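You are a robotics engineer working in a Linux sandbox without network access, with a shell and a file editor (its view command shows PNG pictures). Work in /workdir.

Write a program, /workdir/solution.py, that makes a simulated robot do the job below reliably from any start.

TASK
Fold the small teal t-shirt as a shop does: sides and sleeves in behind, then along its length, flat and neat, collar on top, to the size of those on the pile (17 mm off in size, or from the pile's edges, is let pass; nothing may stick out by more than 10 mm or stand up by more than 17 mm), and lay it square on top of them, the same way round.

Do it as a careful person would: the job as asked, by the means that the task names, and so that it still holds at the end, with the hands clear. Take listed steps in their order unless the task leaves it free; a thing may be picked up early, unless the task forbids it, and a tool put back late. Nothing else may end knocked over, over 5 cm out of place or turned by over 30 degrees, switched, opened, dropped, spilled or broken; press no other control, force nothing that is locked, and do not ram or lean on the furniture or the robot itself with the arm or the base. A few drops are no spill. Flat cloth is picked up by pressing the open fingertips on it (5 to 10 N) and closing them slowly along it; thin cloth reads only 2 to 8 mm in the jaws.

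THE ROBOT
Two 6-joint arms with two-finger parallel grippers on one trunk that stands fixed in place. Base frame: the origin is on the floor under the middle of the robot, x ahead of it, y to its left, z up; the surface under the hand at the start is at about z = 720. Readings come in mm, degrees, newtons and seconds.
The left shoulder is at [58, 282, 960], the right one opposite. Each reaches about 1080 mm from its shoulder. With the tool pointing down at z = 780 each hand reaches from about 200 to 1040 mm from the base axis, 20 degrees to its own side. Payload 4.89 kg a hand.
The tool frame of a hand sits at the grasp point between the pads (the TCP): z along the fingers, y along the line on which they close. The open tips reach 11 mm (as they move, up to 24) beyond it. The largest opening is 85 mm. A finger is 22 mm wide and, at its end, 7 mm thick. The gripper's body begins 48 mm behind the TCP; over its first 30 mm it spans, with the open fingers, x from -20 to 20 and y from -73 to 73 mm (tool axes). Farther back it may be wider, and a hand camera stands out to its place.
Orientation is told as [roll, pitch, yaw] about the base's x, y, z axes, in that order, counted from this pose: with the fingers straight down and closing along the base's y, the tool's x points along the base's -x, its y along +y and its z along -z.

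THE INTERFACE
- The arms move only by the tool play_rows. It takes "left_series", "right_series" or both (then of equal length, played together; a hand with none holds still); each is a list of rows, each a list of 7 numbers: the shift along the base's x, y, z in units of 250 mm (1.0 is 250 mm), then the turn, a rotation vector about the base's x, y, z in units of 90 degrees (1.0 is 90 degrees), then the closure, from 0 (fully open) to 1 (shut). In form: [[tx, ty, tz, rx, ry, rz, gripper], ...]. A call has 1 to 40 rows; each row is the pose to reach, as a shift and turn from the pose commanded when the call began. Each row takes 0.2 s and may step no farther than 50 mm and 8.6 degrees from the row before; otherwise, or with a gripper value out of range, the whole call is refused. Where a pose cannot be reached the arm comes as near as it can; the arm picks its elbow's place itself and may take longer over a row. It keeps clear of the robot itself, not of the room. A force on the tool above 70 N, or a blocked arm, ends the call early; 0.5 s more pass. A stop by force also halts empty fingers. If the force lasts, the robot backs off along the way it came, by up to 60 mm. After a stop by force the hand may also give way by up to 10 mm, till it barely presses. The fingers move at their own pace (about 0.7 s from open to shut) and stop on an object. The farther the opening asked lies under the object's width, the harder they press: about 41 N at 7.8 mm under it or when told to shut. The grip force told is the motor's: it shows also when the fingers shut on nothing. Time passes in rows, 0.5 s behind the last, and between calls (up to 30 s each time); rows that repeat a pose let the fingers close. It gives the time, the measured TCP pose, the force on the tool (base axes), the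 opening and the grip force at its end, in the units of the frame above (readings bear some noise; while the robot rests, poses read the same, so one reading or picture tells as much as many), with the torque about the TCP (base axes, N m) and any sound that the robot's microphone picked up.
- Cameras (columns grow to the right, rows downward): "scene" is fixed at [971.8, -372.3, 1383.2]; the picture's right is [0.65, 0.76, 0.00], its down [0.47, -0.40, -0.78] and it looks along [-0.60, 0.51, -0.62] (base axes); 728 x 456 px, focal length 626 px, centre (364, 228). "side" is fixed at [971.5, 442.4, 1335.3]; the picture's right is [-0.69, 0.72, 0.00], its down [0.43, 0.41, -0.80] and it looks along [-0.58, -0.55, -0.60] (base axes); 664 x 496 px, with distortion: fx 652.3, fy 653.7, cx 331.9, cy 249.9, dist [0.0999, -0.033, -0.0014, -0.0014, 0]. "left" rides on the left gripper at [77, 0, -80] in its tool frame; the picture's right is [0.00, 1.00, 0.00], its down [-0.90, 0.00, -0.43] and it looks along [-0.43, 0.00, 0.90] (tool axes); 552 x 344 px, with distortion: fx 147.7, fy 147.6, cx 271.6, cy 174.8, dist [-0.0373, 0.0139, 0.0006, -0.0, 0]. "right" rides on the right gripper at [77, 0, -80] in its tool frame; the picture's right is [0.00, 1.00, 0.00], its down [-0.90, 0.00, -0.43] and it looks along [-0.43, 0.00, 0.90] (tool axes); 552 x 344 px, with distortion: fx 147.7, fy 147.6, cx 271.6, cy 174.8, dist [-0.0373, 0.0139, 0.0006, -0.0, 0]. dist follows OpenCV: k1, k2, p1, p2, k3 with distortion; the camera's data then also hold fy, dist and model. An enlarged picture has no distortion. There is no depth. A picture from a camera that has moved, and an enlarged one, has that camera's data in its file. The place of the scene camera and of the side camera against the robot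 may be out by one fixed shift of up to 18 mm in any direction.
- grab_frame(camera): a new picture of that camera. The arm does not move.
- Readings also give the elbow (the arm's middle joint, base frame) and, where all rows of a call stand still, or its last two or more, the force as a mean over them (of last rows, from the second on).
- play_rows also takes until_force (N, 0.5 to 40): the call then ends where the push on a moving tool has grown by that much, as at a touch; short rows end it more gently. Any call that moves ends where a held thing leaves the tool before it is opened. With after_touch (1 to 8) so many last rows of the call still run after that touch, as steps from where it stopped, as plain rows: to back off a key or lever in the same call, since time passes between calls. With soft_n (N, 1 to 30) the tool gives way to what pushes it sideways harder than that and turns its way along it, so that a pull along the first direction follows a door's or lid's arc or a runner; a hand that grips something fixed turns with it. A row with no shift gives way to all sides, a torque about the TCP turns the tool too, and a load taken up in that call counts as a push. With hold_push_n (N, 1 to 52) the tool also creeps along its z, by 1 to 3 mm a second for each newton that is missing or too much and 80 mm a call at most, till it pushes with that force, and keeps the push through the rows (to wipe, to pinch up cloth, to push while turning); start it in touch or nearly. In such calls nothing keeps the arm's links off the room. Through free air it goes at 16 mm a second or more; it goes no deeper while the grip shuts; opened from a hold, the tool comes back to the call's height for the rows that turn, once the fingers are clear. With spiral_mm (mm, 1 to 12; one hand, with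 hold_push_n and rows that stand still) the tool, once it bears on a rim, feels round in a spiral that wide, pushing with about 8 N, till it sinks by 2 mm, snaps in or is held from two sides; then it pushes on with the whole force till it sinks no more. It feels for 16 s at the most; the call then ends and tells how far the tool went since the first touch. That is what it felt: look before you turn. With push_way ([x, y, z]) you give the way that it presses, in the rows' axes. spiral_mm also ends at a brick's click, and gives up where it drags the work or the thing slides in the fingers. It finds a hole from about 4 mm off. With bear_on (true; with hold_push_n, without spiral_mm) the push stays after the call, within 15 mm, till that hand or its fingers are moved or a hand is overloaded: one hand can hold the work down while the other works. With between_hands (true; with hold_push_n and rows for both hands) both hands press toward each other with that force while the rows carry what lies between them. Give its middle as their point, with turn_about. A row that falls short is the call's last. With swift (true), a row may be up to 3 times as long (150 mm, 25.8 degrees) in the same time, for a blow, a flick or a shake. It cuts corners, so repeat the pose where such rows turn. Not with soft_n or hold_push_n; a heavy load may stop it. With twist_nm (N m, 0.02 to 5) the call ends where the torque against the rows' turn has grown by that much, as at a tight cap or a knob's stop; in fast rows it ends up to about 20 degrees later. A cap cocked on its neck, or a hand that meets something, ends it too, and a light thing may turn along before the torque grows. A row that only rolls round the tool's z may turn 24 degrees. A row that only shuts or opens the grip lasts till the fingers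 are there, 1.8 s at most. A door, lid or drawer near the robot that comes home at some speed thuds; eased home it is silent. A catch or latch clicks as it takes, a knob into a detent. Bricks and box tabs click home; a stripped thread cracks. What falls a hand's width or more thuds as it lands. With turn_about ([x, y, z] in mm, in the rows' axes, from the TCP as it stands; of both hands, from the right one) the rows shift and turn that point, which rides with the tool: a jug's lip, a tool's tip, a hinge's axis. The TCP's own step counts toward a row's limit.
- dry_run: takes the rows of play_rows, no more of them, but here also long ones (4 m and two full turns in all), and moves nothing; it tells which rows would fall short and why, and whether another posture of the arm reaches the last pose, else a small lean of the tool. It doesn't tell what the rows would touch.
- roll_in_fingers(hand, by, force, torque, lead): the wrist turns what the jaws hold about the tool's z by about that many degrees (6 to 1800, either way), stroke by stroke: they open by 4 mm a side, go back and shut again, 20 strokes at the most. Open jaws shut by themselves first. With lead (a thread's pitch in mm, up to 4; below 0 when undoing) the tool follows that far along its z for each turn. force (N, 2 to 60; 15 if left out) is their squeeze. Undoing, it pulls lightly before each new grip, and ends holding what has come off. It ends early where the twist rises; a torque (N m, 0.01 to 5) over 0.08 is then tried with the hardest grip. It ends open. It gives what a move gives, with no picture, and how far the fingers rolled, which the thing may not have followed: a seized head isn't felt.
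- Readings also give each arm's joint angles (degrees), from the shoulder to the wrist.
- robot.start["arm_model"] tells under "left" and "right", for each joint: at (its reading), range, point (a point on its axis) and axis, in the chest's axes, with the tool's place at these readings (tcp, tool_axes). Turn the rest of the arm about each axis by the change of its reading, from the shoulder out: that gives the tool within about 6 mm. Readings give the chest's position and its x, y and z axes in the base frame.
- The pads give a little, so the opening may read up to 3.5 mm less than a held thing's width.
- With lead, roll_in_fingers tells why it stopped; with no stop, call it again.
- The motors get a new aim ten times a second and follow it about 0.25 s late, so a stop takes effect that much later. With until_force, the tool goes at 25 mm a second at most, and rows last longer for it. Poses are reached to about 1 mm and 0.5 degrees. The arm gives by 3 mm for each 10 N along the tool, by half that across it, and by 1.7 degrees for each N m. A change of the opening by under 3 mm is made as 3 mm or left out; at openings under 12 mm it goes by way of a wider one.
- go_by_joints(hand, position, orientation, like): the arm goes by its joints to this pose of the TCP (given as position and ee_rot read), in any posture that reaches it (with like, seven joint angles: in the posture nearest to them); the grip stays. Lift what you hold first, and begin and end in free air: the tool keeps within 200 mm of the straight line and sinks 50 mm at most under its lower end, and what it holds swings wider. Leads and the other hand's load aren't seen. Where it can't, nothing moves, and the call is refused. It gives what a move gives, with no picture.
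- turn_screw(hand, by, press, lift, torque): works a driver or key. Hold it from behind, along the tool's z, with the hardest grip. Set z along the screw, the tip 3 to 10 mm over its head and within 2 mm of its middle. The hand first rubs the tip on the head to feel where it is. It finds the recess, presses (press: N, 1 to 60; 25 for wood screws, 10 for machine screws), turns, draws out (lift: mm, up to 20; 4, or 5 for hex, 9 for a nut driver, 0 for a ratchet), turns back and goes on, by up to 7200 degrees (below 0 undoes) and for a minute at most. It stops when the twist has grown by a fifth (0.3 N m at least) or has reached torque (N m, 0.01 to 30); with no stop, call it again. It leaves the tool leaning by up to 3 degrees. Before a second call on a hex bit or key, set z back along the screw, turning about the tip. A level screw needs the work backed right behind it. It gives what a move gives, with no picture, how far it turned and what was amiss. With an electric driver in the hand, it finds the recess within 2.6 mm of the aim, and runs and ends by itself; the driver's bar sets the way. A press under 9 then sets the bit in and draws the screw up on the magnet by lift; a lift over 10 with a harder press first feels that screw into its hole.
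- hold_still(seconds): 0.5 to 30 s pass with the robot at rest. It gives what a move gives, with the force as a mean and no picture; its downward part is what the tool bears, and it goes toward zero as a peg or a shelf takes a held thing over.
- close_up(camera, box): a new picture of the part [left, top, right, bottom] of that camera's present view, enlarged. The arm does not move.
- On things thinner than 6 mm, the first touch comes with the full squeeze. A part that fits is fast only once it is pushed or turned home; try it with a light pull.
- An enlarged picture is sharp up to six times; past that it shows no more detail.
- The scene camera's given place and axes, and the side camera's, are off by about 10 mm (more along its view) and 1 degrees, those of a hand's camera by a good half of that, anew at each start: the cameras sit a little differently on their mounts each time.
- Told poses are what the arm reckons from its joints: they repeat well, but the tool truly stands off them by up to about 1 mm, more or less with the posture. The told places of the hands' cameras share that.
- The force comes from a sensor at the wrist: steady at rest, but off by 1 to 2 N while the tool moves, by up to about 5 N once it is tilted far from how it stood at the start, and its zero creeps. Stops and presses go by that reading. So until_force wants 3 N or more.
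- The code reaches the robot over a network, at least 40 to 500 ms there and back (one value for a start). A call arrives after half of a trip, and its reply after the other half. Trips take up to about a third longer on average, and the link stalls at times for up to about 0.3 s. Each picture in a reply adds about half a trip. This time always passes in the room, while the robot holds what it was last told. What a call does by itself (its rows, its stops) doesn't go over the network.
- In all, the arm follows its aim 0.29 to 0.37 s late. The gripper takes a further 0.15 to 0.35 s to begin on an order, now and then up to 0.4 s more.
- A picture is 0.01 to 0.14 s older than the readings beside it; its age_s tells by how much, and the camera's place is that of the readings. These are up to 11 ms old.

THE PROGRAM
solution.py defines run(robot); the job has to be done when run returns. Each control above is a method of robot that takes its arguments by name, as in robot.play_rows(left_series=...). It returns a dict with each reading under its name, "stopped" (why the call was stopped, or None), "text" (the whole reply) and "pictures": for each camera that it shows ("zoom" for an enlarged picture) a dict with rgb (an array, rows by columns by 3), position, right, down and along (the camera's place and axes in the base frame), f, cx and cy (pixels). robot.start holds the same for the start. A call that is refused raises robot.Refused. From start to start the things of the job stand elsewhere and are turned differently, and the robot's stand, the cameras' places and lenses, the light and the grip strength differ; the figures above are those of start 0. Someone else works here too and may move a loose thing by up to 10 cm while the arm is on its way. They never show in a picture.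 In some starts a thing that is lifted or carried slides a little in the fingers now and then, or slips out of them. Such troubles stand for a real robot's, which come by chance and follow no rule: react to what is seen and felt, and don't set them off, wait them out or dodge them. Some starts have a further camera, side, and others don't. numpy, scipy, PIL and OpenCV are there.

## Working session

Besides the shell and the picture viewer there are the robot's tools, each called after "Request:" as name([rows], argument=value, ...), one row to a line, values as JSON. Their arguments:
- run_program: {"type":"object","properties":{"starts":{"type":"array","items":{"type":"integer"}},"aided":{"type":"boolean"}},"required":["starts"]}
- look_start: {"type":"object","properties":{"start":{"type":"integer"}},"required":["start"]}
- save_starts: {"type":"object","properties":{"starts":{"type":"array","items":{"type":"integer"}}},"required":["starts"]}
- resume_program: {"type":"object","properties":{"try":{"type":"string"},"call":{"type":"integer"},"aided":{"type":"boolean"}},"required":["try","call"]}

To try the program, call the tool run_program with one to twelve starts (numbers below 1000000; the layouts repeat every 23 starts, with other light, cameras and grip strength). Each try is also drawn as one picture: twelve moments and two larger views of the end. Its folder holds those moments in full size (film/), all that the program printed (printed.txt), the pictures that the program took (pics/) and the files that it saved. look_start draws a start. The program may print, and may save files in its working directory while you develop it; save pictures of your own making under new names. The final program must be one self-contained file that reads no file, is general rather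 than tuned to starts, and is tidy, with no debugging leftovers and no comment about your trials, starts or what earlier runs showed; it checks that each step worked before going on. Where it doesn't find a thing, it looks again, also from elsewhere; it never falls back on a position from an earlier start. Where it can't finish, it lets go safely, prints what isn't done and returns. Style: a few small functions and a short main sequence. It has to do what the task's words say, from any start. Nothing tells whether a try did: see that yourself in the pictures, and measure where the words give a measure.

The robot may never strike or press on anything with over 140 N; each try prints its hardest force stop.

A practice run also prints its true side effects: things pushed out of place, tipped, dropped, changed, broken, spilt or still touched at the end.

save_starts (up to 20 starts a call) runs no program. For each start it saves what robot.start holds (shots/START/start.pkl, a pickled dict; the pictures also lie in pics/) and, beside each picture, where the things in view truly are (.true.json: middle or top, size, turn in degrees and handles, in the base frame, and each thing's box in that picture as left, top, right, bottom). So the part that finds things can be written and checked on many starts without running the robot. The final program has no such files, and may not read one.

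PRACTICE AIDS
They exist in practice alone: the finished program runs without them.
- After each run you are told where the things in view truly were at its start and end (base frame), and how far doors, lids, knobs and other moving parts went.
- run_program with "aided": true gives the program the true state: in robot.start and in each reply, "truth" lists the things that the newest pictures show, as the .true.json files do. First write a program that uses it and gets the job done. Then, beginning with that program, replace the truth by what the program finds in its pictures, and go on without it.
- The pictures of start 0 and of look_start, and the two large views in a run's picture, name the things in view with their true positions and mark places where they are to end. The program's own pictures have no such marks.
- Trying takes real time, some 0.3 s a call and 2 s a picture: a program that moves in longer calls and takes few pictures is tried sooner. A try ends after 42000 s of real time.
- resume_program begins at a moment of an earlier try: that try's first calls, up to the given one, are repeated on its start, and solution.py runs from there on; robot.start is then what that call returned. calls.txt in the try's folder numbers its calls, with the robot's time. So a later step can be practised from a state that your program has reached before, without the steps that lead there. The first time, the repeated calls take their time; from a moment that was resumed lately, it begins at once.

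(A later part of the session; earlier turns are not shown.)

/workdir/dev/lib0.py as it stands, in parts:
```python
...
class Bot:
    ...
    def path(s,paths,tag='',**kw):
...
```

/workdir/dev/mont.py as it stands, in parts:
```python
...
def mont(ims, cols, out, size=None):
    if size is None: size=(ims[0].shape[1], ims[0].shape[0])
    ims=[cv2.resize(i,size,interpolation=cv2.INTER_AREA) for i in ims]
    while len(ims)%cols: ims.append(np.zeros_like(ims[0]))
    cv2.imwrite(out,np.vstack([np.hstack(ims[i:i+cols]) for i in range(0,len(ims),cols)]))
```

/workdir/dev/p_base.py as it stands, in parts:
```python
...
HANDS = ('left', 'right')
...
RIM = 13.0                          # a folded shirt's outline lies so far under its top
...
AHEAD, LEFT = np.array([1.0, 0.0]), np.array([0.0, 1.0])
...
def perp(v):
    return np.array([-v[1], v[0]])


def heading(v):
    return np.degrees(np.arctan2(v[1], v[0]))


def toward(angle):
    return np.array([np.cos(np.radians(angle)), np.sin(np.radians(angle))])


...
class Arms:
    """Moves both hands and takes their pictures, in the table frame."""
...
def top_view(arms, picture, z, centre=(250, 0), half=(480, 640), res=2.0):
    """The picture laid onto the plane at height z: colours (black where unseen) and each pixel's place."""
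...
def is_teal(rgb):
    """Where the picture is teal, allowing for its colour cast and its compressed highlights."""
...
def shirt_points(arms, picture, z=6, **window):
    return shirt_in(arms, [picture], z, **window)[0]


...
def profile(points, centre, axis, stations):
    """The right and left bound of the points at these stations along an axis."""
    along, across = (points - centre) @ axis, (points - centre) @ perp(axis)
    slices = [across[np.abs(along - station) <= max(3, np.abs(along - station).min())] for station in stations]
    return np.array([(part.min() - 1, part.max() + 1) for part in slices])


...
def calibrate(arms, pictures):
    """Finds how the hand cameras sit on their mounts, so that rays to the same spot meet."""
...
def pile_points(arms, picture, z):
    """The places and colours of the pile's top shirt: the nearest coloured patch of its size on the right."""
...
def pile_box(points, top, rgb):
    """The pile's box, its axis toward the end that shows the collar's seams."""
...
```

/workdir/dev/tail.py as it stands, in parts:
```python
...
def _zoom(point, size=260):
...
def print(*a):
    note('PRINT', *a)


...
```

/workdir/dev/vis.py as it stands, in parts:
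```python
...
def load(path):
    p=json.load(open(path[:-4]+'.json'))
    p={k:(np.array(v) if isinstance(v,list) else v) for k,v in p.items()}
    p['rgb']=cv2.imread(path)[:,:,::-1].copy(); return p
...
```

```bash
cd /workdir/dev; sed -n 360,700p p_act.py
```

```text
    else:
        turn_by_hem(arms, points, goal)
    for tries_left in (2, 1, 0):
        points = look(arms, (goal[0] - 200, goal[1]))
        if shows_print(arms, arms.last_view):
            raise Mishap('the shirt lies face up')
        if lies_flat(points) and (lies_smooth(points) or not tries_left):
            return points
        if tries_left:
            with suppress(OutOfReach):
                lay_by_hem(arms, points, AHEAD, goal)
    raise Mishap('the shirt does not lie flat')


# ---------------------------------------------------------------- folding

class Side:
    """One hand's half of the flat shirt. Places on it are so far from the collar's end and so far out."""

    def __init__(self, flat, hand, crease):
        self.flat, self.hand, self.crease, self.body = flat, hand, crease, body_box(flat)
        self.collar = self.body.centre + self.body.axis * self.body.length / 2
        self.outward = -perp(self.body.axis) * SIDE[hand]
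        self.hip = self.body.length - 55

    def place(self, station, out):
        return self.collar - self.body.axis * station + self.outward * out

    def station(self, points):
        return (self.collar - points) @ self.body.axis

    def bound(self, points, station):
        """How far out the cloth reaches at this station."""
        bounds = profile(points, self.collar, self.body.axis, np.arange(-15, 16, 5) - station)
        return abs(np.median(bounds[:, HANDS.index(self.hand)]))

    def sleeve_tip(self, points, beyond=0):
        stations = self.station(points)
        return extreme(points[(stations > beyond) & (stations < 200)], self.outward + self.body.axis / 5)


def fold_edge(arms, side, points):
    """Turns the side's edge in, held near the hem."""
    edge = side.bound(points, side.hip)
    spot = pose(side.place(side.hip, edge), 0)
    hand = side.hand if arms.spare_reach(side.hand, spot)[0] > -90 else OTHER[side.hand]
    pinch(arms, {hand: Grip(spot[:2], side.outward, 0)}, SIDE_EDGE)
    target = side.place(side.hip - 4, 2 * side.crease - max(edge, 159) + 6)
    turn_over(arms, {hand: pose(target, 16, arms.at[hand][3], side.outward * 25)}, 50)


def fold_sleeve(arms, side, points, pile):
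    """Turns the sleeve in, back to the station that it was dragged from, and draws it on till the crease is right."""
    hand, outward = side.hand, side.outward
    dragged = np.clip(side.station(side.sleeve_tip(points)) - side.station(side.sleeve_tip(side.flat)), 15, 65)
    tip = side.sleeve_tip(points, 100 + min(dragged, 50))
    inset = max(0, 52 - clearance(pile, tip))
    pinch(arms, {hand: Grip(tip - outward * inset, outward, 0)}, SLEEVE, refine=not inset)
    span = (arms.at[hand][:2] - side.collar) @ outward
    station = side.station(arms.at[hand][:2]) - dragged - 6
    target = pose(side.place(station, 2 * side.crease - span + 20), 24, arms.at[hand][3])
    turn_over(arms, {hand: target}, 80, -side.body.axis * dragged * 0.4)
    for gain, lean in [(1.5, 0), (2, 45)]:
        near = shirt_points(arms, arms.wide_picture(hand), centre=side.place(120, side.crease), half=(130, 70), res=1.0)
        excess = 0 if near is None else side.bound(near, 85) - side.crease
        target = target + pose(-outward * np.clip(gain * excess, 0, 40), 0, 0, outward * lean)
        carry(arms, {hand: [target]})


def fold_side(arms, side, points, pile):
    """Turns one side in, first its edge, then its sleeve, each again if it still sticks out; returns the points."""
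    def sticks_out(stations):
        return max(side.bound(points, station) for station in stations) > side.crease + 35

    for turn, stations in [(fold_edge, [side.hip]), (partial(fold_sleeve, pile=pile), [60, 100, 140, 180])]:
        for _ in range(3):
            if sticks_out(stations):
                with suppress(Slipped):
                    turn(arms, side, points)
                let_go(arms, dict.fromkeys(arms.shut(), -side.outward))
                points = look(arms, side.body.centre, side.hand, z=8)
        if sticks_out(stations):
            raise Mishap(f'the {side.hand} side does not stay folded')
    return points


def fold_sides(arms, flat, pile):
    """Folds both sides in, to the pile's width; returns the strip's points."""
    left = Side(flat, 'left', (pile.width - SPREAD) / 2)
    points = fold_side(arms, left, flat, pile)
    excess = np.mean([left.bound(points, station) for station in (70, 110, 150)]) - left.crease
    return fold_side(arms, Side(flat, 'right', left.crease - np.clip(excess / 2, -4, 5)), points, pile)


def swing_round(arms, strip, goal):
    """Presses on both ends of the strip and slides it round to another place."""
    far = max(HANDS, key=lambda hand: arms.spare_reach(hand, pose(strip.centre - strip.axis * 170, 0))[0])
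    ways = {hand: [] for hand in HANDS}
    for share in np.linspace(0, 1, 5):
        middle, axis = (1 - share) * np.array(strip[:2]) + share * np.array(goal[:2])
        for hand, along, z in [(far, -170, 3), (OTHER[far], 140, 6)]:
            ways[hand].append(pose(middle + unit(axis) * along, z, heading(-axis), gap=47))
    approach(arms, {hand: way[0] + pose((0, 0), 80) for hand, way in ways.items()})
    if touch_down(arms, {hand: way[0] for hand, way in ways.items()}):
        arms.move({hand: [arms.at[hand] + spot - way[0] for spot in way[1:]] for hand, way in ways.items()}, step=12)
    arms.move({hand: [arms.raised(hand, 60), arms.shifted(hand, unit((arms.base[hand] - at[:3])[:2]) * 150, 120)]
               for hand, at in arms.at.items()})


def strip_in_reach(arms, points):
    """The strip's points and box, once it lies square to the robot, so that both hands reach its hem."""
    strip = whole(fit_box(points, -AHEAD, (0.5, 0.87)))
    backward = perp(unit(arms.base['left'] - arms.base['right']))
    if abs(backward[1]) < 0.4:
        return points, strip
    goal = strip._replace(centre=np.array([205, -64 * backward[1]]), axis=backward)
    swing_round(arms, strip, goal)
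    points = look(arms, goal.centre, z=8)
    return points, fit_box(points, backward, (0.5, 0.87))


def fold_length(arms, points, strip, pile):
    """Turns the hem over onto the collar end; returns the packet's box, its axis toward the crease."""
    sideways = {hand: -perp(strip.axis) * SIDE[hand] for hand in HANDS}
    square = {hand: heading(-strip.axis) + FACING[hand] for hand in HANDS}
    crease = strip.centre + strip.axis * (strip.length / 2 - pile.length - 2)
    middle = np.median(profile(points, strip.centre, strip.axis, np.arange(30, 131, 20) - strip.length / 2).mean(1))
    across = (points - strip.centre) @ perp(strip.axis) - middle
    hem = {hand: extreme(points[np.abs(across + SIDE[hand] * 45) < 5], -strip.axis) for hand in HANDS}
    pinch(arms, {hand: Grip(hem[hand], -strip.axis, square[hand], way * -9) for hand, way in sideways.items()}, STRIP)
    held = {hand: at[:2] - 0.18 * at[4:6] for hand, at in arms.at.items()}      # slanted fingers hold by a corner
    apart = (held['left'] - held['right']) @ sideways['left'] - 3
    swings = {hand: at[3] - square[hand] for hand, at in arms.at.items()}
    flaps = {hand: (crease - held[hand]) @ strip.axis - 0.15 * abs(swing) - 1 for hand, swing in swings.items()}
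    yaws = {hand: arms.at[hand][3] - 1.4 * swing for hand, swing in swings.items()}     # a fold mirrors the bite
    turn_over(arms, {hand: pose(crease + strip.axis * flaps[hand] + way * apart / 2, 26, yaws[hand],
                                strip.axis * -35 - way * 9) for hand, way in sideways.items()}, 140)
    let_go(arms, dict.fromkeys(HANDS, strip.axis))
    along = (look(arms, strip.centre + strip.axis * strip.length / 4, z=14, height=300) - strip.centre) @ strip.axis
    ends = np.percentile(along, 1) - 3, max(np.percentile(along, 99.9) + 2, strip.length / 2 - 2)
    if abs(ends[1] - ends[0] - pile.length) > 60:
        raise Mishap('the length fold did not hold')
    return Box(strip.centre + strip.axis * np.mean(ends), -strip.axis, ends[1] - ends[0], strip.width)


def fold(arms, heap, pile):
    """Spreads and folds the shirt, beginning anew after a mishap; returns the packet's box."""
    for tries_left in (2, 1, 0):
        try:
            points = fold_sides(arms, spread(arms, heap, pile), pile)
            return fold_length(arms, *strip_in_reach(arms, points), pile)
        except Mishap as problem:
            if not tries_left:
                raise
            print('Beginning anew:', problem)
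            withdraw(arms)
            heap = look(arms, (220, 0)).mean(0)


# ---------------------------------------------------------------- stacking

def crease_pose(arms, hand, box, along, z, pitch, hold):
    """A pose on the crease. Reach and room are gained by pitching about it, as any other turn would skew the layers."""
    skew = hold.skew * toward(np.interp(z, [90, 125], [0, 90]))
    place = box.centre + box.axis * (along - skew[0]) + perp(box.axis) * hold.across
    pitch = min(pitch, hold.pitch)
    pitches = np.arange(pitch - 15, np.interp(z, [0, 220], [46, 77]), 1.5)
    turns = (Rotation.from_euler('ZYX', [(heading(box.axis), -option, hold.slant) for option in pitches], degrees=True)
             * Rotation.from_euler('z', FACING[hand], degrees=True))
    options = np.array([pose(place, z + skew[1], *attitude(turn)) for turn in turns])
    return options[np.argmin(arms.shortfall(hand, options) + np.abs(pitches - pitch) / 9)]


def laying_way(arms, hand, pile, height, length, hold, lack=0):
    """The poses that hang the shirt's ends over the pile's far edge and draw its crease to the near one."""
    far = pile.length / 2 + 25 - 1.3 * lack
    near = 39 - hold.pitch / 3 - length / 2         # from steeper fingers the crease flops back farther
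    return np.array([crease_pose(arms, hand, pile, along, height + up, pitch, hold) for along, up, pitch in [
        (far - 60, 260, 20), (far, 255, 20), (far, 185 + min(50, 2 * lack), 20),
        (near + 140, 165, 25), (near + 75, 90, 35), (near + 28, 26, 45), (near, 20, 45)]])


def crease_grip(packet, hand, hold):
    return Grip(packet.centre + packet.axis * packet.length / 2 + perp(packet.axis) * hold.across, packet.axis,
                heading(packet.axis) + FACING[hand], perp(packet.axis) * hold.slant)


def choose_holds(arms, packet, pile, height):
    """How the hands hold the crease, slanted as little as lets them lay it; also how much reach or room each lacks."""
    def feasible(hand, hold):
        slant = over_edge(arms, hand, crease_grip(packet, hand, hold), CREASE)[4:6] @ perp(packet.axis)
        hold = hold._replace(slant=slant)
        return hold, arms.shortfall(hand, laying_way(arms, hand, pile, height, pile.length, hold)).max()

    def best(hand, slants, pitches):
        options = [feasible(hand, Hold(slant, pitch, 66 * SIDE[hand])) for slant, pitch in product(slants, pitches)]
        return min(options, key=lambda option: option[1] - 0.7 * option[0].pitch)

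    right, cramped = best('right', range(5, -20, -3), (45, 24, 3))
    left, lack = best('left', np.arange(np.clip(right.slant - 10, -30, -5), -31, -3), [right.pitch])
    return {'left': left, 'right': right}, {'left': lack, 'right': cramped}


def handy_place(arms, packet, pile, height):
    """Where the pile had best stand while the shirt is laid on it: where it is, unless an arm lacks reach or room."""
    outline = [packet.centre + packet.axis * along * packet.length + perp(packet.axis) * across * packet.width
               for along, across in product(np.linspace(-0.5, 0.5, 9), repeat=2)]
    costs = []
    for far, angle in [(0, 0), *product(range(60, 161, 20), (0, 20, 41))]:
        moved = pile._replace(centre=pile.centre + toward(heading(pile.axis) + 90 + angle) * far)
        cost = 9 * bool(far) + far / 20 + angle / 20
        clear = min(clearance(moved, point) for point in outline) > 30 and moved.centre[0] > 150
        if not costs or clear and cost < min(costs)[0]:
            holds, lack = choose_holds(arms, packet, moved, height)
            awkward = 1.5 * max(0, -12 - holds['left'].slant) + (45 - holds['right'].pitch) / 6
            costs.append((cost + awkward + 2 * lack['left'] + lack['right'], *moved.centre))
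    return np.array(min(costs)[1:])


def slide_pile(arms, pile, height, place):
    """Slides the whole pile, with the fingertips pressed on its middle; returns its box."""
    spot = pose(pile.centre, height, heading(pile.axis), gap=OPEN)
    approach(arms, {'right': spot + pose((0, 0), 60)})
    arms.move({'right': [spot + pose((0, 0), 25)]})
    arms.move({'right': [spot + pose((0, 0), -25)]}, step=3, until_force=3)
    arms.move({'right': [arms.at['right']] * 4 + [arms.shifted('right', place - pile.centre)]}, step=8, hold_push_n=8)
    arms.resync('right')
    arms.move({'right': [arms.shifted('right', up=60)]})
    return look_at_pile(arms, place, height)


def push_pile(arms, pile, place):
    """Pushes the pile to a place, with the open fingertips against the left side of its lowest shirt."""
    way, inward = place - pile.centre, -perp(pile.axis)
    side = pile.centre - inward * (pile.width / 2 - 10) - pile.axis * 70 * (unit(way) @ pile.axis)
    push = np.array([pose(side + way * share - inward * off, z, heading(inward), inward * 35, OPEN)
                     for share, off, z in [(0, 45, 110), (0, 45, -5), (0, 0, -5), (1, 0, -5), (1, 45, 110)]])
    hand = min(HANDS[::-1], key=lambda hand: arms.shortfall(hand, push).max())
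    if not (approach(arms, {hand: push[0]}) and arms.move({hand: list(push[1:4])}, 12, until_force=25)):
        raise Failed('the pile could not be pushed back to its place')
    arms.move({hand: [arms.shifted(hand, -inward * 35), push[4]]})


@contextmanager
def within_reach(arms, packet, pile, height):
    """Has the pile stand where both hands can lay the shirt on it, and puts it back afterwards."""
    place = handy_place(arms, packet, pile, height)
    if np.allclose(place, pile.centre):
        yield pile
        return
    moved = slide_pile(arms, pile, height, place)
    try:
        yield moved
    finally:
        withdraw(arms)
        push_pile(arms, moved, pile.centre)


def lift_packet(arms, packet, height, holds):
    """Pinches the crease and lifts the folded shirt till it hangs clear of the pile; returns the holds as taken."""
    pinch(arms, {hand: crease_grip(packet, hand, hold) for hand, hold in holds.items()}, CREASE, refine=False)
    middle, sideways = np.mean([arms.at[hand][:2] for hand in HANDS], 0), perp(packet.axis)
    holds = {hand: Hold(at[4:6] @ sideways, holds[hand].pitch, (at[:2] - packet.centre) @ sideways,
                        (at[:2] - middle) @ packet.axis) for hand, at in arms.at.items()}
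    carry(arms, {hand: [crease_pose(arms, hand, packet, along, height + up, 0, hold)
                        for along, up in [(80, 70), (30, 190), (30, 260)]] for hand, hold in holds.items()}, 35)
    return holds


def stack(arms, packet, pile, height):
    """Lays the folded shirt on the pile from the far edge, so that the collar comes on top."""
    holds, lack = choose_holds(arms, packet, pile, height)
    holds = lift_packet(arms, packet, height, holds)
    sway = 1.5 + min(5, lack['right'] / 8) - 0.18 * holds['right'].slant    # slanted fingers push the cloth aside
    aim = pile._replace(centre=pile.centre + perp(pile.axis) * sway)
    carry(arms, {hand: list(laying_way(arms, hand, aim, height, packet.length, hold, lack['left']))
                 for hand, hold in holds.items()}, [35, 35, 20] + [22] * 4)
    let_go(arms, dict.fromkeys(HANDS, -pile.axis), 26, 8)
    arms.move({'left': [arms.shifted('left', LEFT * 50, 70)], 'right': [arms.shifted('right', up=70)]})


def pat(arms, pile, height):
    """Presses the shirt flat, spot by spot: along its middle first, then along its sides."""
    yaw = heading(pile.axis) + FACING['right']
    for across, z in [(-25, 7), (25, 7), (-75, 5), (75, 5)]:
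        spots = [pose(pile.centre + pile.axis * along + perp(pile.axis) * across, height, yaw, gap=45)
                 for along in (-74, -46, 32, 60)]
        approach(arms, {'right': spots[0] + pose((0, 0), 55)})
        arms.move({'right': [spot + pose((0, 0), up) for spot in spots for up in (48, z, z, 48)]}, [48, 22, 48, 48] * 4)


def check_result(arms, pile, height):
    points = look(arms, pile.centre + (0, 30), 'right', z=height + 12, height=380) - pile.centre
    for way, size in [(pile.axis, pile.length), (perp(pile.axis), pile.width)]:
        ends = np.percentile(points @ way, (0.1, 99.9))
        if max(abs(ends[1] - ends[0] - size), *np.abs(np.abs(ends) - size / 2)) > TOLERANCE:
            raise Failed("the shirt lies on the pile, but is off the pile's size or edges")
    if not shows_print(arms, arms.last_view):
        raise Failed('the shirt lies on the pile, but not with its front on top')


def check_place(arms, pile, height):
    points = look(arms, pile.centre + (0, 30), 'right', z=height + 12, height=380)
    if np.linalg.norm(points.mean(0) - pile.centre) > 45:
        raise Failed('the shirt lies on the pile, but the pile is not in its place')


def withdraw(arms):
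    """Sets down what the hands still hold and takes them clear."""
    holding = arms.shut()
    if holding:
        to_lane = (200, 0) - np.mean([arms.at[hand][:2] for hand in holding], 0)
        if min(arms.at[hand][2] for hand in holding) > 120:
            arms.move({hand: [arms.shifted(hand, to_lane), arms.shifted(hand, to_lane, 90 - arms.at[hand][2])]
                       for hand in holding})
        arms.move({hand: [arms.shifted(hand, gap=40)] * 2 for hand in holding})
    arms.move({hand: [arms.raised(hand, 150), parked(hand)] for hand in HANDS})


def run(robot):
    arms = Arms(robot)
    try:
        heap, pile, height = survey(arms)
        packet = fold(arms, heap, pile)
        pile = look_at_pile(arms, pile.centre, height)
        with within_reach(arms, packet, pile, height) as handy:
            stack(arms, packet, handy, height)
            pat(arms, handy, height)
            check_result(arms, handy, height)
        check_place(arms, pile, height)
    except (Failed, robot.Refused) as problem:
        print('Not done:', problem)
    withdraw(arms)
```

```bash
cd /workdir/dev; cat mk.sh; cat tail.py; cat end.py; cat vis.py; cat lk.py; ls ../runs/036_start315 ../runs/036_start315/pics | head -100
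```

```text
#!/bin/bash
cd /workdir/dev; python3 - $1 <<'P'
import pickle,os,sys
V={}
if os.path.exists('variants.py'): exec(open('variants.py').read())
K={}
for n,v in V.items():
    s=pickle.load(open(f'/workdir/shots/{n}/start.pkl','rb')); k=tuple(round(x) for h in('left','right') for x in s[h+'_position']); assert k not in K,n; K[k]=v
open('../solution.py','w').write(open('p_base.py').read()+open('p_act.py').read()+open('tail.py').read().replace('#VARIANTS#','VARIANTS = %r'%K)+(open(sys.argv[1]).read() if sys.argv[1:] else ''))
P
python3 -m py_compile ../solution.py && echo built


# ================================================================ dev only
import time, json, traceback, inspect
TUNE = {}
VARIANTS = {}
#VARIANTS#
_T0 = time.time()
_ARMS = []


def note(*a):
    with open('log.txt', 'a') as f:
        print(*a, file=f)


class Spy:
    def __init__(s, robot):
        s.r, s.start, s.Refused, s.n, s.last = robot, robot.start, robot.Refused, 0, None
        s.truth(robot.start)

    def truth(s, r):
        for t in r.get('truth', []) or []:
            if 'teal' in t['name'] and _ARMS:
                L = lambda p: np.round(_ARMS[0].local(p)).astype(int).tolist()
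                line = f"      T {[L(p) for p in t.get('own_corners', [])]} neck {L(t['neck']) if 'neck' in t else None} open {t.get('lies_open')} top {t.get('top_z')}"
                if line != s.last:
                    note(line)
                s.last = line

    def __getattr__(s, name):
        def call(**k):
            r = getattr(s.r, name)(**k)
            s.n += 1
            who = '>'.join(f.function for f in inspect.stack()[1:7][::-1] if f.function not in ('g', '<lambda>', 'carried', 'laid', 'turned', 'move', 'run', '_run', 'carry', 'picture', '<module>', '<listcomp>', '<dictcomp>'))
            if name == 'play_rows':
                a = _ARMS[0]
                keep = a.reading, dict(a.at)
                a.reading = r
                out = []
                for h in HANDS:
                    if h + '_series' in k:
                        a.resync(h)
                        out.append(f"{h[0]}{np.round(a.at[h][:6]).astype(int).tolist()} F{r[h + '_force']} w{r[h + '_grip_width']}".replace(', ', ' '))
                a.reading, a.at = keep
                note(f"{s.n} [{time.time() - _T0:.0f}s t={r['t']:.1f}] {who}", *out, (r['stopped'] or '')[:60],
                     [l[:150] for l in r['text'].split('\n') if 'short' in l] or '')
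            elif name == 'dry_run':
                note(s.n, 'dry', r['text'][:130])
            else:
                note(s.n, name, k.get('camera'), who)
            s.truth(r)
            return r
        return call


_init, _run = Arms.__init__, run


def _spy_init(s, robot):
    _ARMS[:] = [s]
    _init(s, robot)


Arms.__init__ = _spy_init
_shift = Arms.shift_frame


def _spy_shift(s, *a):
    _shift(s, *a)
    note('FRAME', json.dumps([s.origin.round(1).tolist(), round(float(s.turn.as_rotvec(degrees=True)[2]), 2),
                              {h: m.round(2).tolist() for h, m in s.mount.items()}]))


Arms.shift_frame = _spy_shift


def _tell(name):
    f = globals()[name]

    def g(*a, **k):
        r = f(*a, **k)
        with np.printoptions(precision=2, suppress=True):
            note('   =', name, str(r).replace('array', '').replace('np.float64', '')[:260])
        return r
    globals()[name] = g


for _n in ('survey', 'look_at_pile', 'hem_place', 'lies_flat', 'lies_smooth', 'hem_corners', 'seen_closely', 'table_end', 'pile_height', 'touch_down', 'hang_and_lay'):
    _tell(_n)


def _shot():
    r = _ARMS[0].robot
    r.grab_frame(camera='side' if 'side' in r.start['pictures'] else 'scene')


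def _zoom(point, size=260):
    a = _ARMS[0]
    for cam in ('scene', 'side'):
        c = a.robot.start['pictures'].get(cam)
        if c and 'position' in c:
            d = a.turn.apply(point) + a.origin - c['position']
            u, v, w = [d @ np.array(c[k]) for k in ('right', 'down', 'along')]
            x, y, r = c['cx'] + c['f'] * u / w, c['cy'] + c['f'] * v / w, c['f'] * size / w
            H, W = c['rgb'].shape[:2]
            box = [int(max(0, x - r)), int(max(0, y - r * .8)), int(min(W, x + r)), int(min(H, y + r * .8))]
            if box[2] - box[0] > 40 and box[3] - box[1] > 40:
                try:
                    a.robot.close_up(camera=cam, box=box)
                except Exception as e:
                    note('zoom', e)


_carry = carry


def carry(arms, ways, *a):
    _carry(arms, ways, *a)
    who = [f.function for f in inspect.stack()[1:2]]
    if 'stack' in who and arms.at['right'][2] < 150:
        p = np.mean([arms.at[h][:3] for h in ways], 0)
        _zoom(np.r_[p[:2] + (60 * (p[2] < 120), 0), max(p[2] - 110, 40)], 200)


_stack, _pat, _fold_side = stack, pat, fold_side


def print(*a):
    note('PRINT', *a)


def note(*a):
    with open('log.txt', 'a') as f:
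        f.write(' '.join(map(str, a)) + '\n')


def _stereo(arms, pile, height):
    for dx, dy in ((35, 75), (35, -5), (-35, 35)):
        spot = pose(pile.centre + (dx + 15, dy), height + 200, gap=OPEN)
        view_from(arms, 'right', spot)


def fold_side(arms, side, points, pile):
    with np.printoptions(precision=3, suppress=True):
        note('   = body', side.body, side.hand, round(side.crease, 1))
    points = _fold_side(arms, side, points, pile)
    note('   = bounds', [round(side.bound(points, x)) for x in (60, 100, 140, 180, 260, side.hip)])
    return points


_choose = choose_holds


def choose_holds(*a):
    holds, lack = _choose(*a)
    if inspect.stack()[1].function == 'stack': note('   = hold', *[f'{h[0]} {round(x.slant)} {x.pitch} {x.across} lack {round(lack[h])};' for h, x in holds.items()])
    return holds, lack


def stack(arms, packet, pile, height):
    note('   = packet', packet, pile, height)
    return _stack(arms, packet, pile, height)


_in_reach = strip_in_reach


def strip_in_reach(arms, points):
    points, strip = _in_reach(arms, points)
    with np.printoptions(precision=3, suppress=True):
        note('   = strip', strip)
    return points, strip


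_handy = handy_place


def handy_place(arms, packet, pile, height):
    t = time.process_time()
    place = _handy(arms, packet, pile, height)
    note('   = handy', round((pile.centre - place) @ pile.axis), round((place - pile.centre) @ perp(pile.axis)), '%.0fs' % (time.process_time() - t))
    return place


def pat(arms, pile, height):
    _pat(arms, pile, height)
    arms.move({h: [arms.raised(h, 200), parked(h)] for h in HANDS})
    _zoom(np.r_[pile.centre, height], 170)


def run(robot):
    key = tuple(round(x) for h in HANDS for x in robot.start[h + '_position'])
    TUNE.update(VARIANTS.get(key, {}))
    note('KEY', key, VARIANTS.get(key, {}))
    try:
        globals().get('experiment', _run)(Spy(robot))
    except Exception:
        note(traceback.format_exc())


def resumed(robot, frame):
    """Arms for a resumed try."""
    robot.start = dict(robot.start, pictures={h: dict(f=147.7, cx=271.6, cy=174.8) for h in HANDS + ('side',)})
    arms = Arms(robot)
    arms.mount = {h: np.array(m) for h, m in frame[2].items()}
    arms.shift_frame(frame[0][:2], frame[1])
    for h in HANDS:
        w = robot.start[h + '_grip_width']
        arms.at[h][6] = 0 if w < 15 else min(w, OPEN)
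    return arms
import sys
from fin import *
exec(open('p_act.py').read())
def last_pile(L):
    m=re.findall(r'= look_at_pile Box\(centre=\((.*?)\), axis=\((.*?)\), length=\((.*?)\), width=\((.*?)\)\)',L)[-1]
    return Box(*[np.array(eval(x)) for x in m])
if __name__=='__main__':
  run=sys.argv[1]; S=sys.argv[2:] or sorted([d.split('start')[1] for d in glob.glob(f'../runs/{run}_start*')],key=int); ims=[]
  for s in S:
    d=f'../runs/{run}_start{s}'; a,P=pics(d); L=open(d+'/log.txt').read(); m=packet_of(L)
    fn=[p for p in P if 'check_result' in p[1]][-1:]
    if not fn: print(s,'no end',re.findall('PRINT.*',L)); continue
    h=m[-1]; pile=last_pile(L); b=framed(a,pile.centre,pile.axis); p=fn[0]
    pts=shirt_points(b,dict(load(p[2]),hand=p[3]),h+12,centre=(0,0),half=(170,150),res=1.0)
    x=np.percentile(pts[:,0],(.03,99.97)); y=np.percentile(pts[:,1],(.03,99.97))
    pr=profile(pts,np.zeros(2),AHEAD,[-85,-40,0,40,75])
    sh=[pts[abs(pts[:,1]-c)<3][:,0].max() for c in(72,-72)]
    out='s%-3s size %3.0f x %3.0f | near %3.0f far %3.0f left %3.0f right %3.0f | L %s R %s shoulders %3.0f %3.0f'%(s,np.ptp(x),np.ptp(y),-x[0]-114.5,x[1]-114.5,y[1]-94.5,-y[0]-94.5,(pr[:,1]-94.5).round().astype(int),(-pr[:,0]-94.5).round().astype(int),*sh)
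    t=re.findall(r'^      T (\[\[.*?\]\]) neck (\[.*?\]) open \S+ top (\S+)',L,re.M)
    if t:
        Q=np.array(eval(t[-1][0])+[eval(t[-1][1])],float); F=lambda q:'(%d %d)'%((q[:2]-pile.centre)@pile.axis,(q[:2]-pile.centre)@perp(pile.axis))
        out+=' hem '+F(Q[0])+F(Q[1])+' neck '+F(Q[4])+' top %d'%(float(t[-1][2])-782)
    print(out)
    im=tile(b,p[2],p[3],(0,0),(150,125),0.8,h+12,f's{s}',0); cv2.rectangle(im,(156-118,187-143),(156+118,187+143),(255,255,255),1); ims.append(im)
  mont(ims,6,'v.png',(312,375))
import numpy as np, cv2, json, pickle
def load(path):
    p=json.load(open(path[:-4]+'.json'))
    p={k:(np.array(v) if isinstance(v,list) else v) for k,v in p.items()}
    p['rgb']=cv2.imread(path)[:,:,::-1].copy(); return p
def project(p,P):
    d=np.asarray(P,float)-p['position']; z=d@p['along']
    x=d@p['right']/np.maximum(z,1e-3); y=d@p['down']/np.maximum(z,1e-3)
    r2=x*x+y*y; ok=(z>20)&(r2<5.5)
    if 'dist' in p:
        k1,k2,p1,p2,k3=p['dist']; s=1+k1*r2+k2*r2*r2+k3*r2**3
        x,y=x*s+2*p1*x*y+p2*(r2+2*x*x),y*s+p1*(r2+2*y*y)+2*p2*x*y
    u=np.where(ok,p['cx']+p['f']*x,-1e4); v=np.where(ok,p['cy']+p.get('fy',p['f'])*y,-1e4)
    return u,v
def ortho(p,z=720,x=(150,1200),y=(-800,800),res=2.0):
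    X,Y=np.meshgrid(np.arange(x[1],x[0],-res),np.arange(y[1],y[0],-res),indexing='ij')
    u,v=project(p,np.dstack([X,Y,np.full_like(X,z)]))
    return cv2.remap(p['rgb'],u.astype(np.float32)-.5,v.astype(np.float32)-.5,cv2.INTER_LINEAR)
def grid(im,x=(150,1200),y=(-800,800),res=2.0,step=100):
    im=im[:,:,::-1].copy()
    for gx in range(int(np.ceil(x[0]/step))*step,int(x[1]),step):
        r=int((x[1]-gx)/res); im[r,::4]=(0,255,255); cv2.putText(im,str(gx),(0,r),0,.35,(0,255,255))
    for gy in range(int(np.ceil(y[0]/step))*step,int(y[1]),step):
        c=int((y[1]-gy)/res)
        if c<im.shape[1]: im[::4,c]=(0,255,255); cv2.putText(im,str(gy),(c,10),0,.35,(0,255,255))
    return im
import sys,re,glob,json,os
from p_base import *
from vis import load
from mont import mont
import pickle
def arms_of(d):
    L=open(d+'/log.txt').read(); o,ang,m=json.loads(re.findall(r'FRAME (.*)',L)[-1])
    a=Arms.__new__(Arms); a.origin=np.array(o); a.turn=Rotation.from_euler('z',ang,degrees=True); a.mount={h:np.array(v) for h,v in m.items()}
    return a,L
def pics(d,pat='look>view_from'):
    a,L=arms_of(d); Z=sorted(glob.glob(d+'/pics/*_zoom.png')); C=re.findall(r'^(\d+) close_up (\w+) (.*)$',L,re.M)
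    Z=Z[len(Z)-len(C):]
    return a,[(int(n),who,f,h) for (n,h,who),f in zip(C,Z) if re.search(pat,who)]
def tile(a,f,h,centre=(220,0),half=(300,300),res=2,z=6,label='',step=100):
    rgb,grid=top_view(a,dict(load(f),hand=h),z,centre,half,res); g=rgb[is_teal(rgb)]
    im=np.clip(rgb*(150/np.percentile(g[:,1],70) if len(g)>50 else 1),0,255).astype(np.uint8)
    if step:
        im[np.abs((grid[:,0,0]+res/2)%step)<res,::6]=255; im[::6,np.abs((grid[0,:,1]+res/2)%step)<res]=255
    im=im[::-1,::-1,::-1].copy(); cv2.putText(im,label,(2,im.shape[0]-4),0,.4,(0,255,255)); return im
if __name__=='__main__':
    run=sys.argv[1]; idx=[int(i) for i in sys.argv[2].split(',')]; res=float(sys.argv[3]); cols=int(sys.argv[4]); S=sys.argv[5:] or sorted([d.split('start')[1] for d in glob.glob(f'../runs/{run}_start*')],key=int)
    ims=[]
    for s in S:
        a,P=pics(f'../runs/{run}_start{s}')
        for i in idx:
            ims.append(tile(a,P[i][2],P[i][3],res=res,label=f's{s} #{P[i][0]}') if -len(P)<=i<len(P) else np.zeros((10,10,3),np.uint8))
    mont(ims,cols,'v.png',(int(600/res),)*2)
../runs/036_start315:
calls.txt
film
film.png
pics
printed.txt
solution.py

../runs/036_start315/pics:
000_left.json
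000_left.png
000_right.json
000_right.png
000_scene.json
000_scene.png
000_side.json
000_side.png
002_zoom.json
002_zoom.png
003_zoom.json
003_zoom.png
006_zoom.json
006_zoom.png
007_zoom.json
007_zoom.png
009_zoom.json
009_zoom.png
010_zoom.json
010_zoom.png
013_zoom.json
013_zoom.png
014_zoom.json
014_zoom.png
017_zoom.json
017_zoom.png
019_zoom.json
019_zoom.png
021_zoom.json
021_zoom.png
024_zoom.json
024_zoom.png
042_zoom.json
042_zoom.png
044_zoom.json
044_zoom.png
058_zoom.json
058_zoom.png
060_zoom.json
060_zoom.png
067_zoom.json
067_zoom.png
070_zoom.json
070_zoom.png
085_zoom.json
085_zoom.png
087_zoom.json
087_zoom.png
094_zoom.json
094_zoom.png
097_zoom.json
097_zoom.png
102_left.json
102_left.png
105_left.json
105_left.png
109_zoom.json
109_zoom.png
112_zoom.json
112_zoom.png
121_zoom.json
121_zoom.png
123_zoom.json
123_zoom.png
128_right.json
128_right.png
130_right.json
130_right.png
135_zoom.json
135_zoom.png
137_zoom.json
137_zoom.png
138_zoom.json
138_zoom.png
145_zoom.json
145_zoom.png
148_zoom.json
148_zoom.png
156_zoom.json
156_zoom.png
176_zoom.json
176_zoom.png
```

```bash
cd /workdir/runs; cat 036_start315/printed.txt; cat 036_start315/calls.txt | sed -n 115,160p; ls 036_start315/film; cat 036_start315/pics/176_zoom.json; cat ../dev/fin.py; cat ../dev/mont.py
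```

```text
Not done: the shirt lies on the pile, but is off the pile's size or edges
115 215.4 s play_rows
116 217.6 s play_rows
117 223.9 s play_rows
118 224.0 s close_up
119 227.4 s play_rows
120 227.4 s close_up
121 232.0 s play_rows
122 232.9 s play_rows
123 237.0 s play_rows
124 240.5 s play_rows
125 241.6 s play_rows
126 244.2 s play_rows
127 244.2 s close_up
128 248.5 s play_rows
129 250.2 s play_rows
130 252.3 s play_rows
131 255.2 s play_rows
132 262.0 s play_rows
133 263.7 s play_rows
134 264.8 s play_rows
135 269.7 s play_rows
136 274.7 s play_rows
137 276.6 s play_rows
138 281.5 s play_rows
139 283.6 s play_rows
140 288.6 s play_rows
141 290.9 s play_rows
142 295.8 s play_rows
143 299.7 s play_rows
144 299.8 s close_up
145 301.4 s play_rows
146 305.3 s play_rows
147 316.0 s play_rows
148 317.5 s play_rows
149 321.0 s play_rows
00_0s.png
01_19s.png
02_39s.png
03_58s.png
04_77s.png
05_97s.png
06_134s.png
07_159s.png
08_191s.png
09_227s.png
10_270s.png
11_321s.png
{"position": [572.3, -91.5, 1199.0], "right": [0.0019, 1.0, 0.0047], "down": [0.9012, -0.0038, 0.4335], "along": [0.4335, 0.0034, -0.9012], "f": 261.3, "cx": 276.9, "cy": 296.7, "age_s": 0.026}import sys
from lk import *
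def packet_of(L):
    m=re.findall(r'= packet Box\(centre=array\((.*?)\), axis=array\((.*?)\), length=(.*?), width=(.*?)\) Box\(centre=array\((.*?)\), axis=array\((.*?)\), length=(.*?), width=(.*?)\) (.*)',L)
    return [np.array(eval(x)) for x in m[-1]] if m else None
def framed(a,cc,aa):
    b=Arms.__new__(Arms); b.origin=a.origin+a.turn.apply([*cc,0]); b.turn=a.turn*Rotation.from_euler('z',heading(aa),degrees=True); b.mount=a.mount; return b
if __name__=='__main__':
    run=sys.argv[1]; S=sys.argv[2:] or sorted([d.split('start')[1] for d in glob.glob(f'../runs/{run}_start*')],key=int)
    ims=[]
    for s in S:
        d=f'../runs/{run}_start{s}'; a,P=pics(d); L=open(d+'/log.txt').read(); m=packet_of(L)
        if not m: continue
        c,ax,ln,w,pc,pax,pl,pw,h=m
        pk=[p for p in P if 'fold_length' in p[1]][-1:]; fn=[p for p in P if 'check_result' in p[1]][-1:]
        if not fn: continue
        for p,cc,aa,z in((pk[0],c,ax,14),(fn[0],pc,pax,h+10)):
            im=tile(framed(a,cc,aa),p[2],p[3],(0,0),(150,125),1.0,z,f's{s}',0); cv2.rectangle(im,(125-94,150-114),(125+94,150+114),(255,255,255),1); ims.append(im)
    mont(ims,6,'v.png',(250,300))
import cv2, numpy as np, sys
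def mont(ims, cols, out, size=None):
    if size is None: size=(ims[0].shape[1], ims[0].shape[0])
    ims=[cv2.resize(i,size,interpolation=cv2.INTER_AREA) for i in ims]
    while len(ims)%cols: ims.append(np.zeros_like(ims[0]))
    cv2.imwrite(out,np.vstack([np.hstack(ims[i:i+cols]) for i in range(0,len(ims),cols)]))
```

```bash
cd /workdir/dev; cat > te.py <<'E'
"""Evaluate a tidy run from its pictures only."""
import sys,glob,os
from p_base import *
from vis import load
from mont import mont
from multiprocessing import Pool
def frame(origin,ang,mount):
    a=Arms.__new__(Arms); a.origin=np.array([*origin[:2],720.]); a.turn=Rotation.from_euler('z',ang,degrees=True); a.mount=mount; return a
def setup(d):
    Z=sorted(glob.glob(d+'/pics/*_zoom.png')); N=[int(os.path.basename(z)[:3]) for z in Z]
    k=0
    while k+1<len(N) and N[k+1]==N[k]+1: k+=2
    P=[dict(load(z),hand=HANDS[i%2]) for i,z in enumerate(Z[:k])][-8:]
    a=frame((300,0),0,{h:np.zeros(6) for h in HANDS})
    ang=heading(P[0]['down'][:2]); c=np.mean([p['position'] for p in P],0)
    a=frame(c[:2]-toward(ang)*150,ang,a.mount); calibrate(a,P)
    return Z,k,a.mount,ang
def pile_in(f,mount,ang):
    p=dict(load(f),hand='right'); c=p['position'][:2]
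    a=frame(c-toward(ang)*330+perp(toward(ang))*150,ang,mount); r=pile_points(a,p,62-RIM)
    if not r: return None
    b=pile_box(*r); return a.origin[:2]+a.turn.apply([*b.centre,0])[:2], heading(b.axis)+ang
def one(d):
    s=d.split('start')[1]; Z,k,mount,ang=setup(d); out='s%-4s L%-2d '%(s,int(s)%23); ims=[]
    for i in range(len(Z)-1,k,-1):
        p=dict(load(Z[i]),hand='right'); pl=pile_in(Z[i],mount,ang)
        if pl and abs(p['position'][2]-1199)<60 and is_teal(top_view(frame(pl[0],pl[1],mount),p,70,(0,0),(40,40))[0]).mean()<.5: break
    first=pile_in(Z[k+2],mount,ang)
    if i==len(Z)-1: return out+'no end',[]
    b=frame(*pl,mount); p=dict(load(Z[i+1]),hand='right')
    pts=shirt_points(b,p,74,centre=(0,0),half=(190,170),res=1.0)
    if pts is None: return out+'no shirt',[]
    x=np.percentile(pts[:,0],(.03,99.97)); y=np.percentile(pts[:,1],(.03,99.97)); pr=profile(pts,np.zeros(2),AHEAD,[-85,-40,0,40,75])
    out+='size %3.0f x %3.0f | near %3.0f far %3.0f left %3.0f right %3.0f | L %s R %s'%(np.ptp(x),np.ptp(y),-x[0]-114.5,x[1]-114.5,y[1]-94.5,-y[0]-94.5,(pr[:,1]-94.5).round().astype(int),(-pr[:,0]-94.5).round().astype(int))
    if first: out+=' slid %.0f mm %.0f deg'%(np.linalg.norm(pl[0]-first[0]),(pl[1]-first[1]+180)%360-180)
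    rgb,grid=top_view(b,p,74,(0,0),(150,125),0.8); g=rgb[is_teal(rgb)]
    im=np.clip(rgb*150/np.percentile(g[:,1],70),0,255).astype(np.uint8)[::-1,::-1,::-1].copy()
    cv2.putText(im,f's{s}',(2,370),0,.5,(0,255,255)); cv2.rectangle(im,(156-118,187-143),(156+118,187+143),(255,255,255),1)
    return out+' '+open(d+'/printed.txt').read().strip()[:90].replace('\n',' / '),[im]
if __name__=='__main__':
    run=sys.argv[1]; S=sys.argv[2:] or sorted([d.split('start')[1] for d in glob.glob(f'../runs/{run}_start*')],key=int)
    R=Pool(4).map(one,[f'../runs/{run}_start{s}' for s in S])
    for o,_ in R: print(o)
    mont([i for _,ims in R for i in ims],6,'v.png',(312,375))
E
nproc; time python3 te.py 036
```

```text
2
s312  L13 size 235 x 209 | near   0 far   6 left  14 right   6 | L [-2  2 10 12  6] R [-8 -6  2  6  6] slid 76 mm 0 deg Not done: the shirt lies on the pile, but is off the pile's size or edges
s313  L14 size 230 x 188 | near   0 far   0 left  -8 right   8 | L [-10  -8 -10 -10 -10] R [-8 -4 -2  4  8] slid 57 mm -0 deg 
s314  L15 size 234 x 191 | near   2 far   2 left   6 right  -4 | L [-10  -6   0   2   6] R [-10  -8  -6  -2  -8] slid 119 mm -0 deg 
s315  L16 size 238 x 188 | near   4 far   6 left  -5 right   4 | L [-18 -16 -10  -8  -4] R [-36 -28 -18  -4   4] slid 80 mm -4 deg Not done: the shirt lies on the pile, but is off the pile's size or edges
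s316  L17 size 232 x 188 | near   2 far   0 left   2 right  -4 | L [-6 -4  0  0  4] R [-12  -8  -6  -4  -6] slid 0 mm -0 deg 
s317  L18 size 231 x 196 | near   2 far   0 left   2 right   6 | L [-6 -4  2  2  2] R [-8 -6  0  4  8] slid 78 mm 1 deg 
s318  L19 size 234 x 214 | near  -0 far   6 left  16 right  10 | L [-2  6 10 14 18] R [-10  -4   2  10  10] slid 97 mm 0 deg Not done: the shirt lies on the pile, but is off the pile's size or edges
s319  L20 size 230 x 202 | near   0 far   0 left   0 right  12 | L [-4 -4 -2  0  2] R [-2  0 10 14  0] 
s320  L21 size 233 x 180 | near   2 far   2 left -10 right   2 | L [-10 -12 -12 -10 -12] R [-6 -6 -2  2  2] slid 1 mm -0 deg 
s321  L22 size 232 x 201 | near   2 far   2 left  10 right   2 | L [-8  0  2 10 10] R [-14 -10  -4  -2   2] slid 0 mm 0 deg 
s322  L0  size 231 x 189 | near  -4 far   6 left  -2 right   2 | L [-10 -14 -10  -4   0] R [-16 -12  -6   0   2] slid 0 mm 0 deg 
s323  L1  size 231 x 183 | near   2 far   0 left  -4 right  -2 | L [-6 -6 -4 -4 -4] R [-10 -10  -8   0   0] slid 56 mm -0 deg 
real	0m14.191s
user	0m26.841s
sys	0m0.849s
```

View /workdir/dev/v.png

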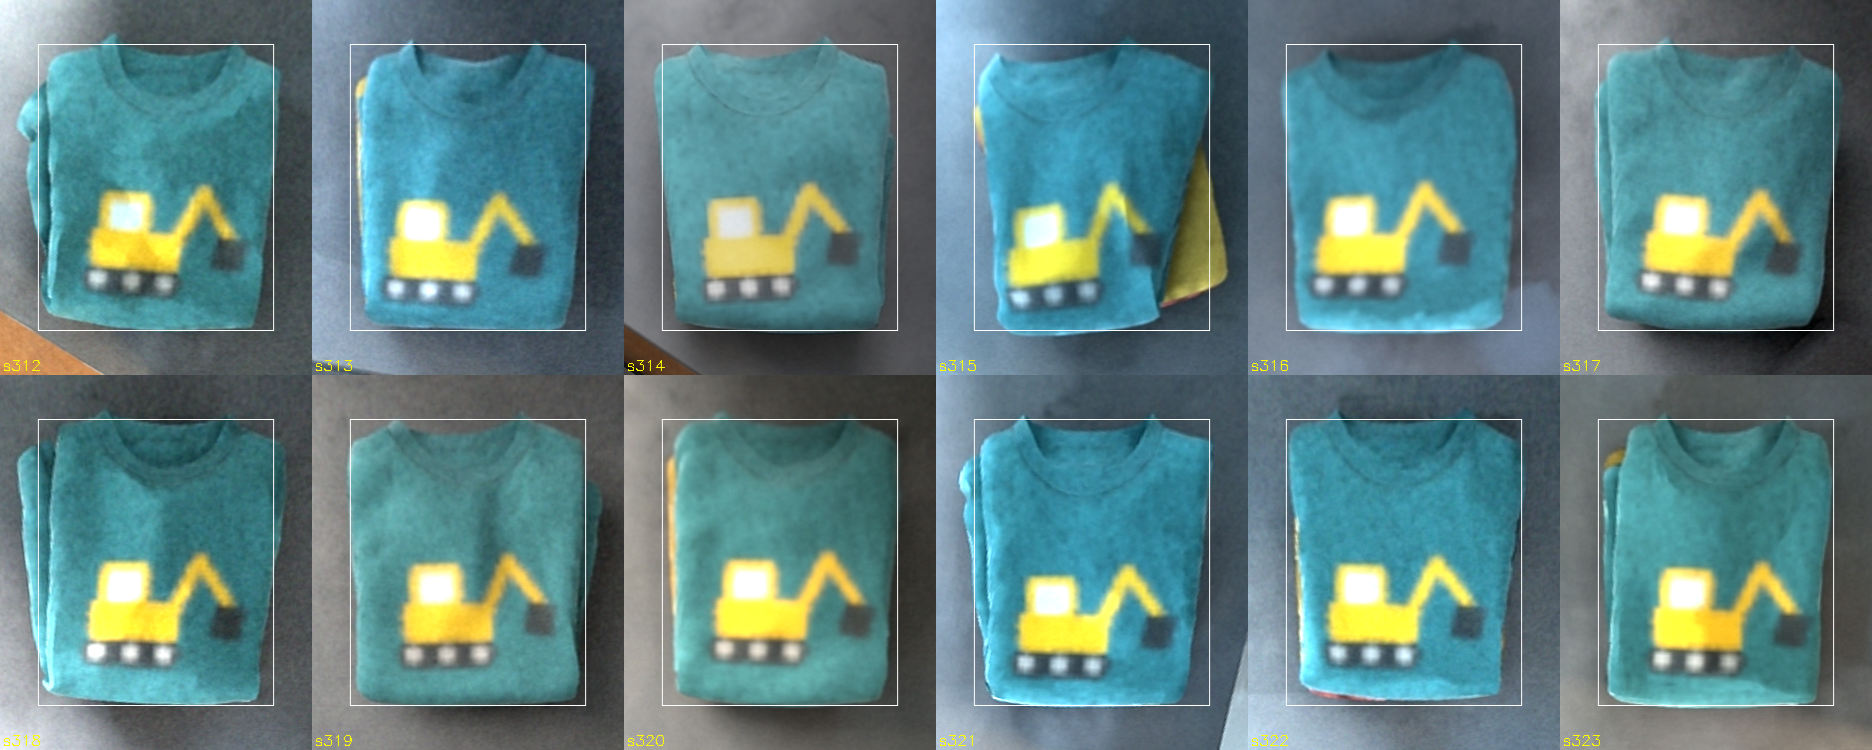

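```bash
cd /workdir/dev; cat > t8.py <<'E'
from te import *
d='../runs/036_start315'; Z,k,mount,ang=setup(d); ims=[]
for z in Z[-5:]:
    print(z,load(z)['position'],pile_in(z,mount,ang))
c=load(Z[-3])['position']
for z,h in zip(Z[-4:-1],(14,50,50)):
    a=frame(c[:2],ang,mount)
    rgb,g=top_view(a,dict(load(z),hand='right' if z!=Z[-4] else 'right'),h,(0,80),(300,330),1.1)
    ims.append(np.clip(rgb*1.3,0,255).astype(np.uint8)[::-1,::-1,::-1].copy())
mont(ims,3,'v.png')
E
python3 t8.py
```

```text
../runs/036_start315/pics/138_zoom.png [876.3  -6.7 858.2] None
../runs/036_start315/pics/145_zoom.png [ 469.8  159.1 1124.7] None
../runs/036_start315/pics/148_zoom.png [ 604.  -155.8 1203.8] (array([ 685.32710638, -207.83486659]), np.float64(20.844737203609338))
../runs/036_start315/pics/156_zoom.png [ 575.   -92.4 1199.7] (array([ 653.58768282, -121.87321521]), np.float64(5.540895959967512))
../runs/036_start315/pics/176_zoom.png [ 572.3  -91.5 1199. ] None
```

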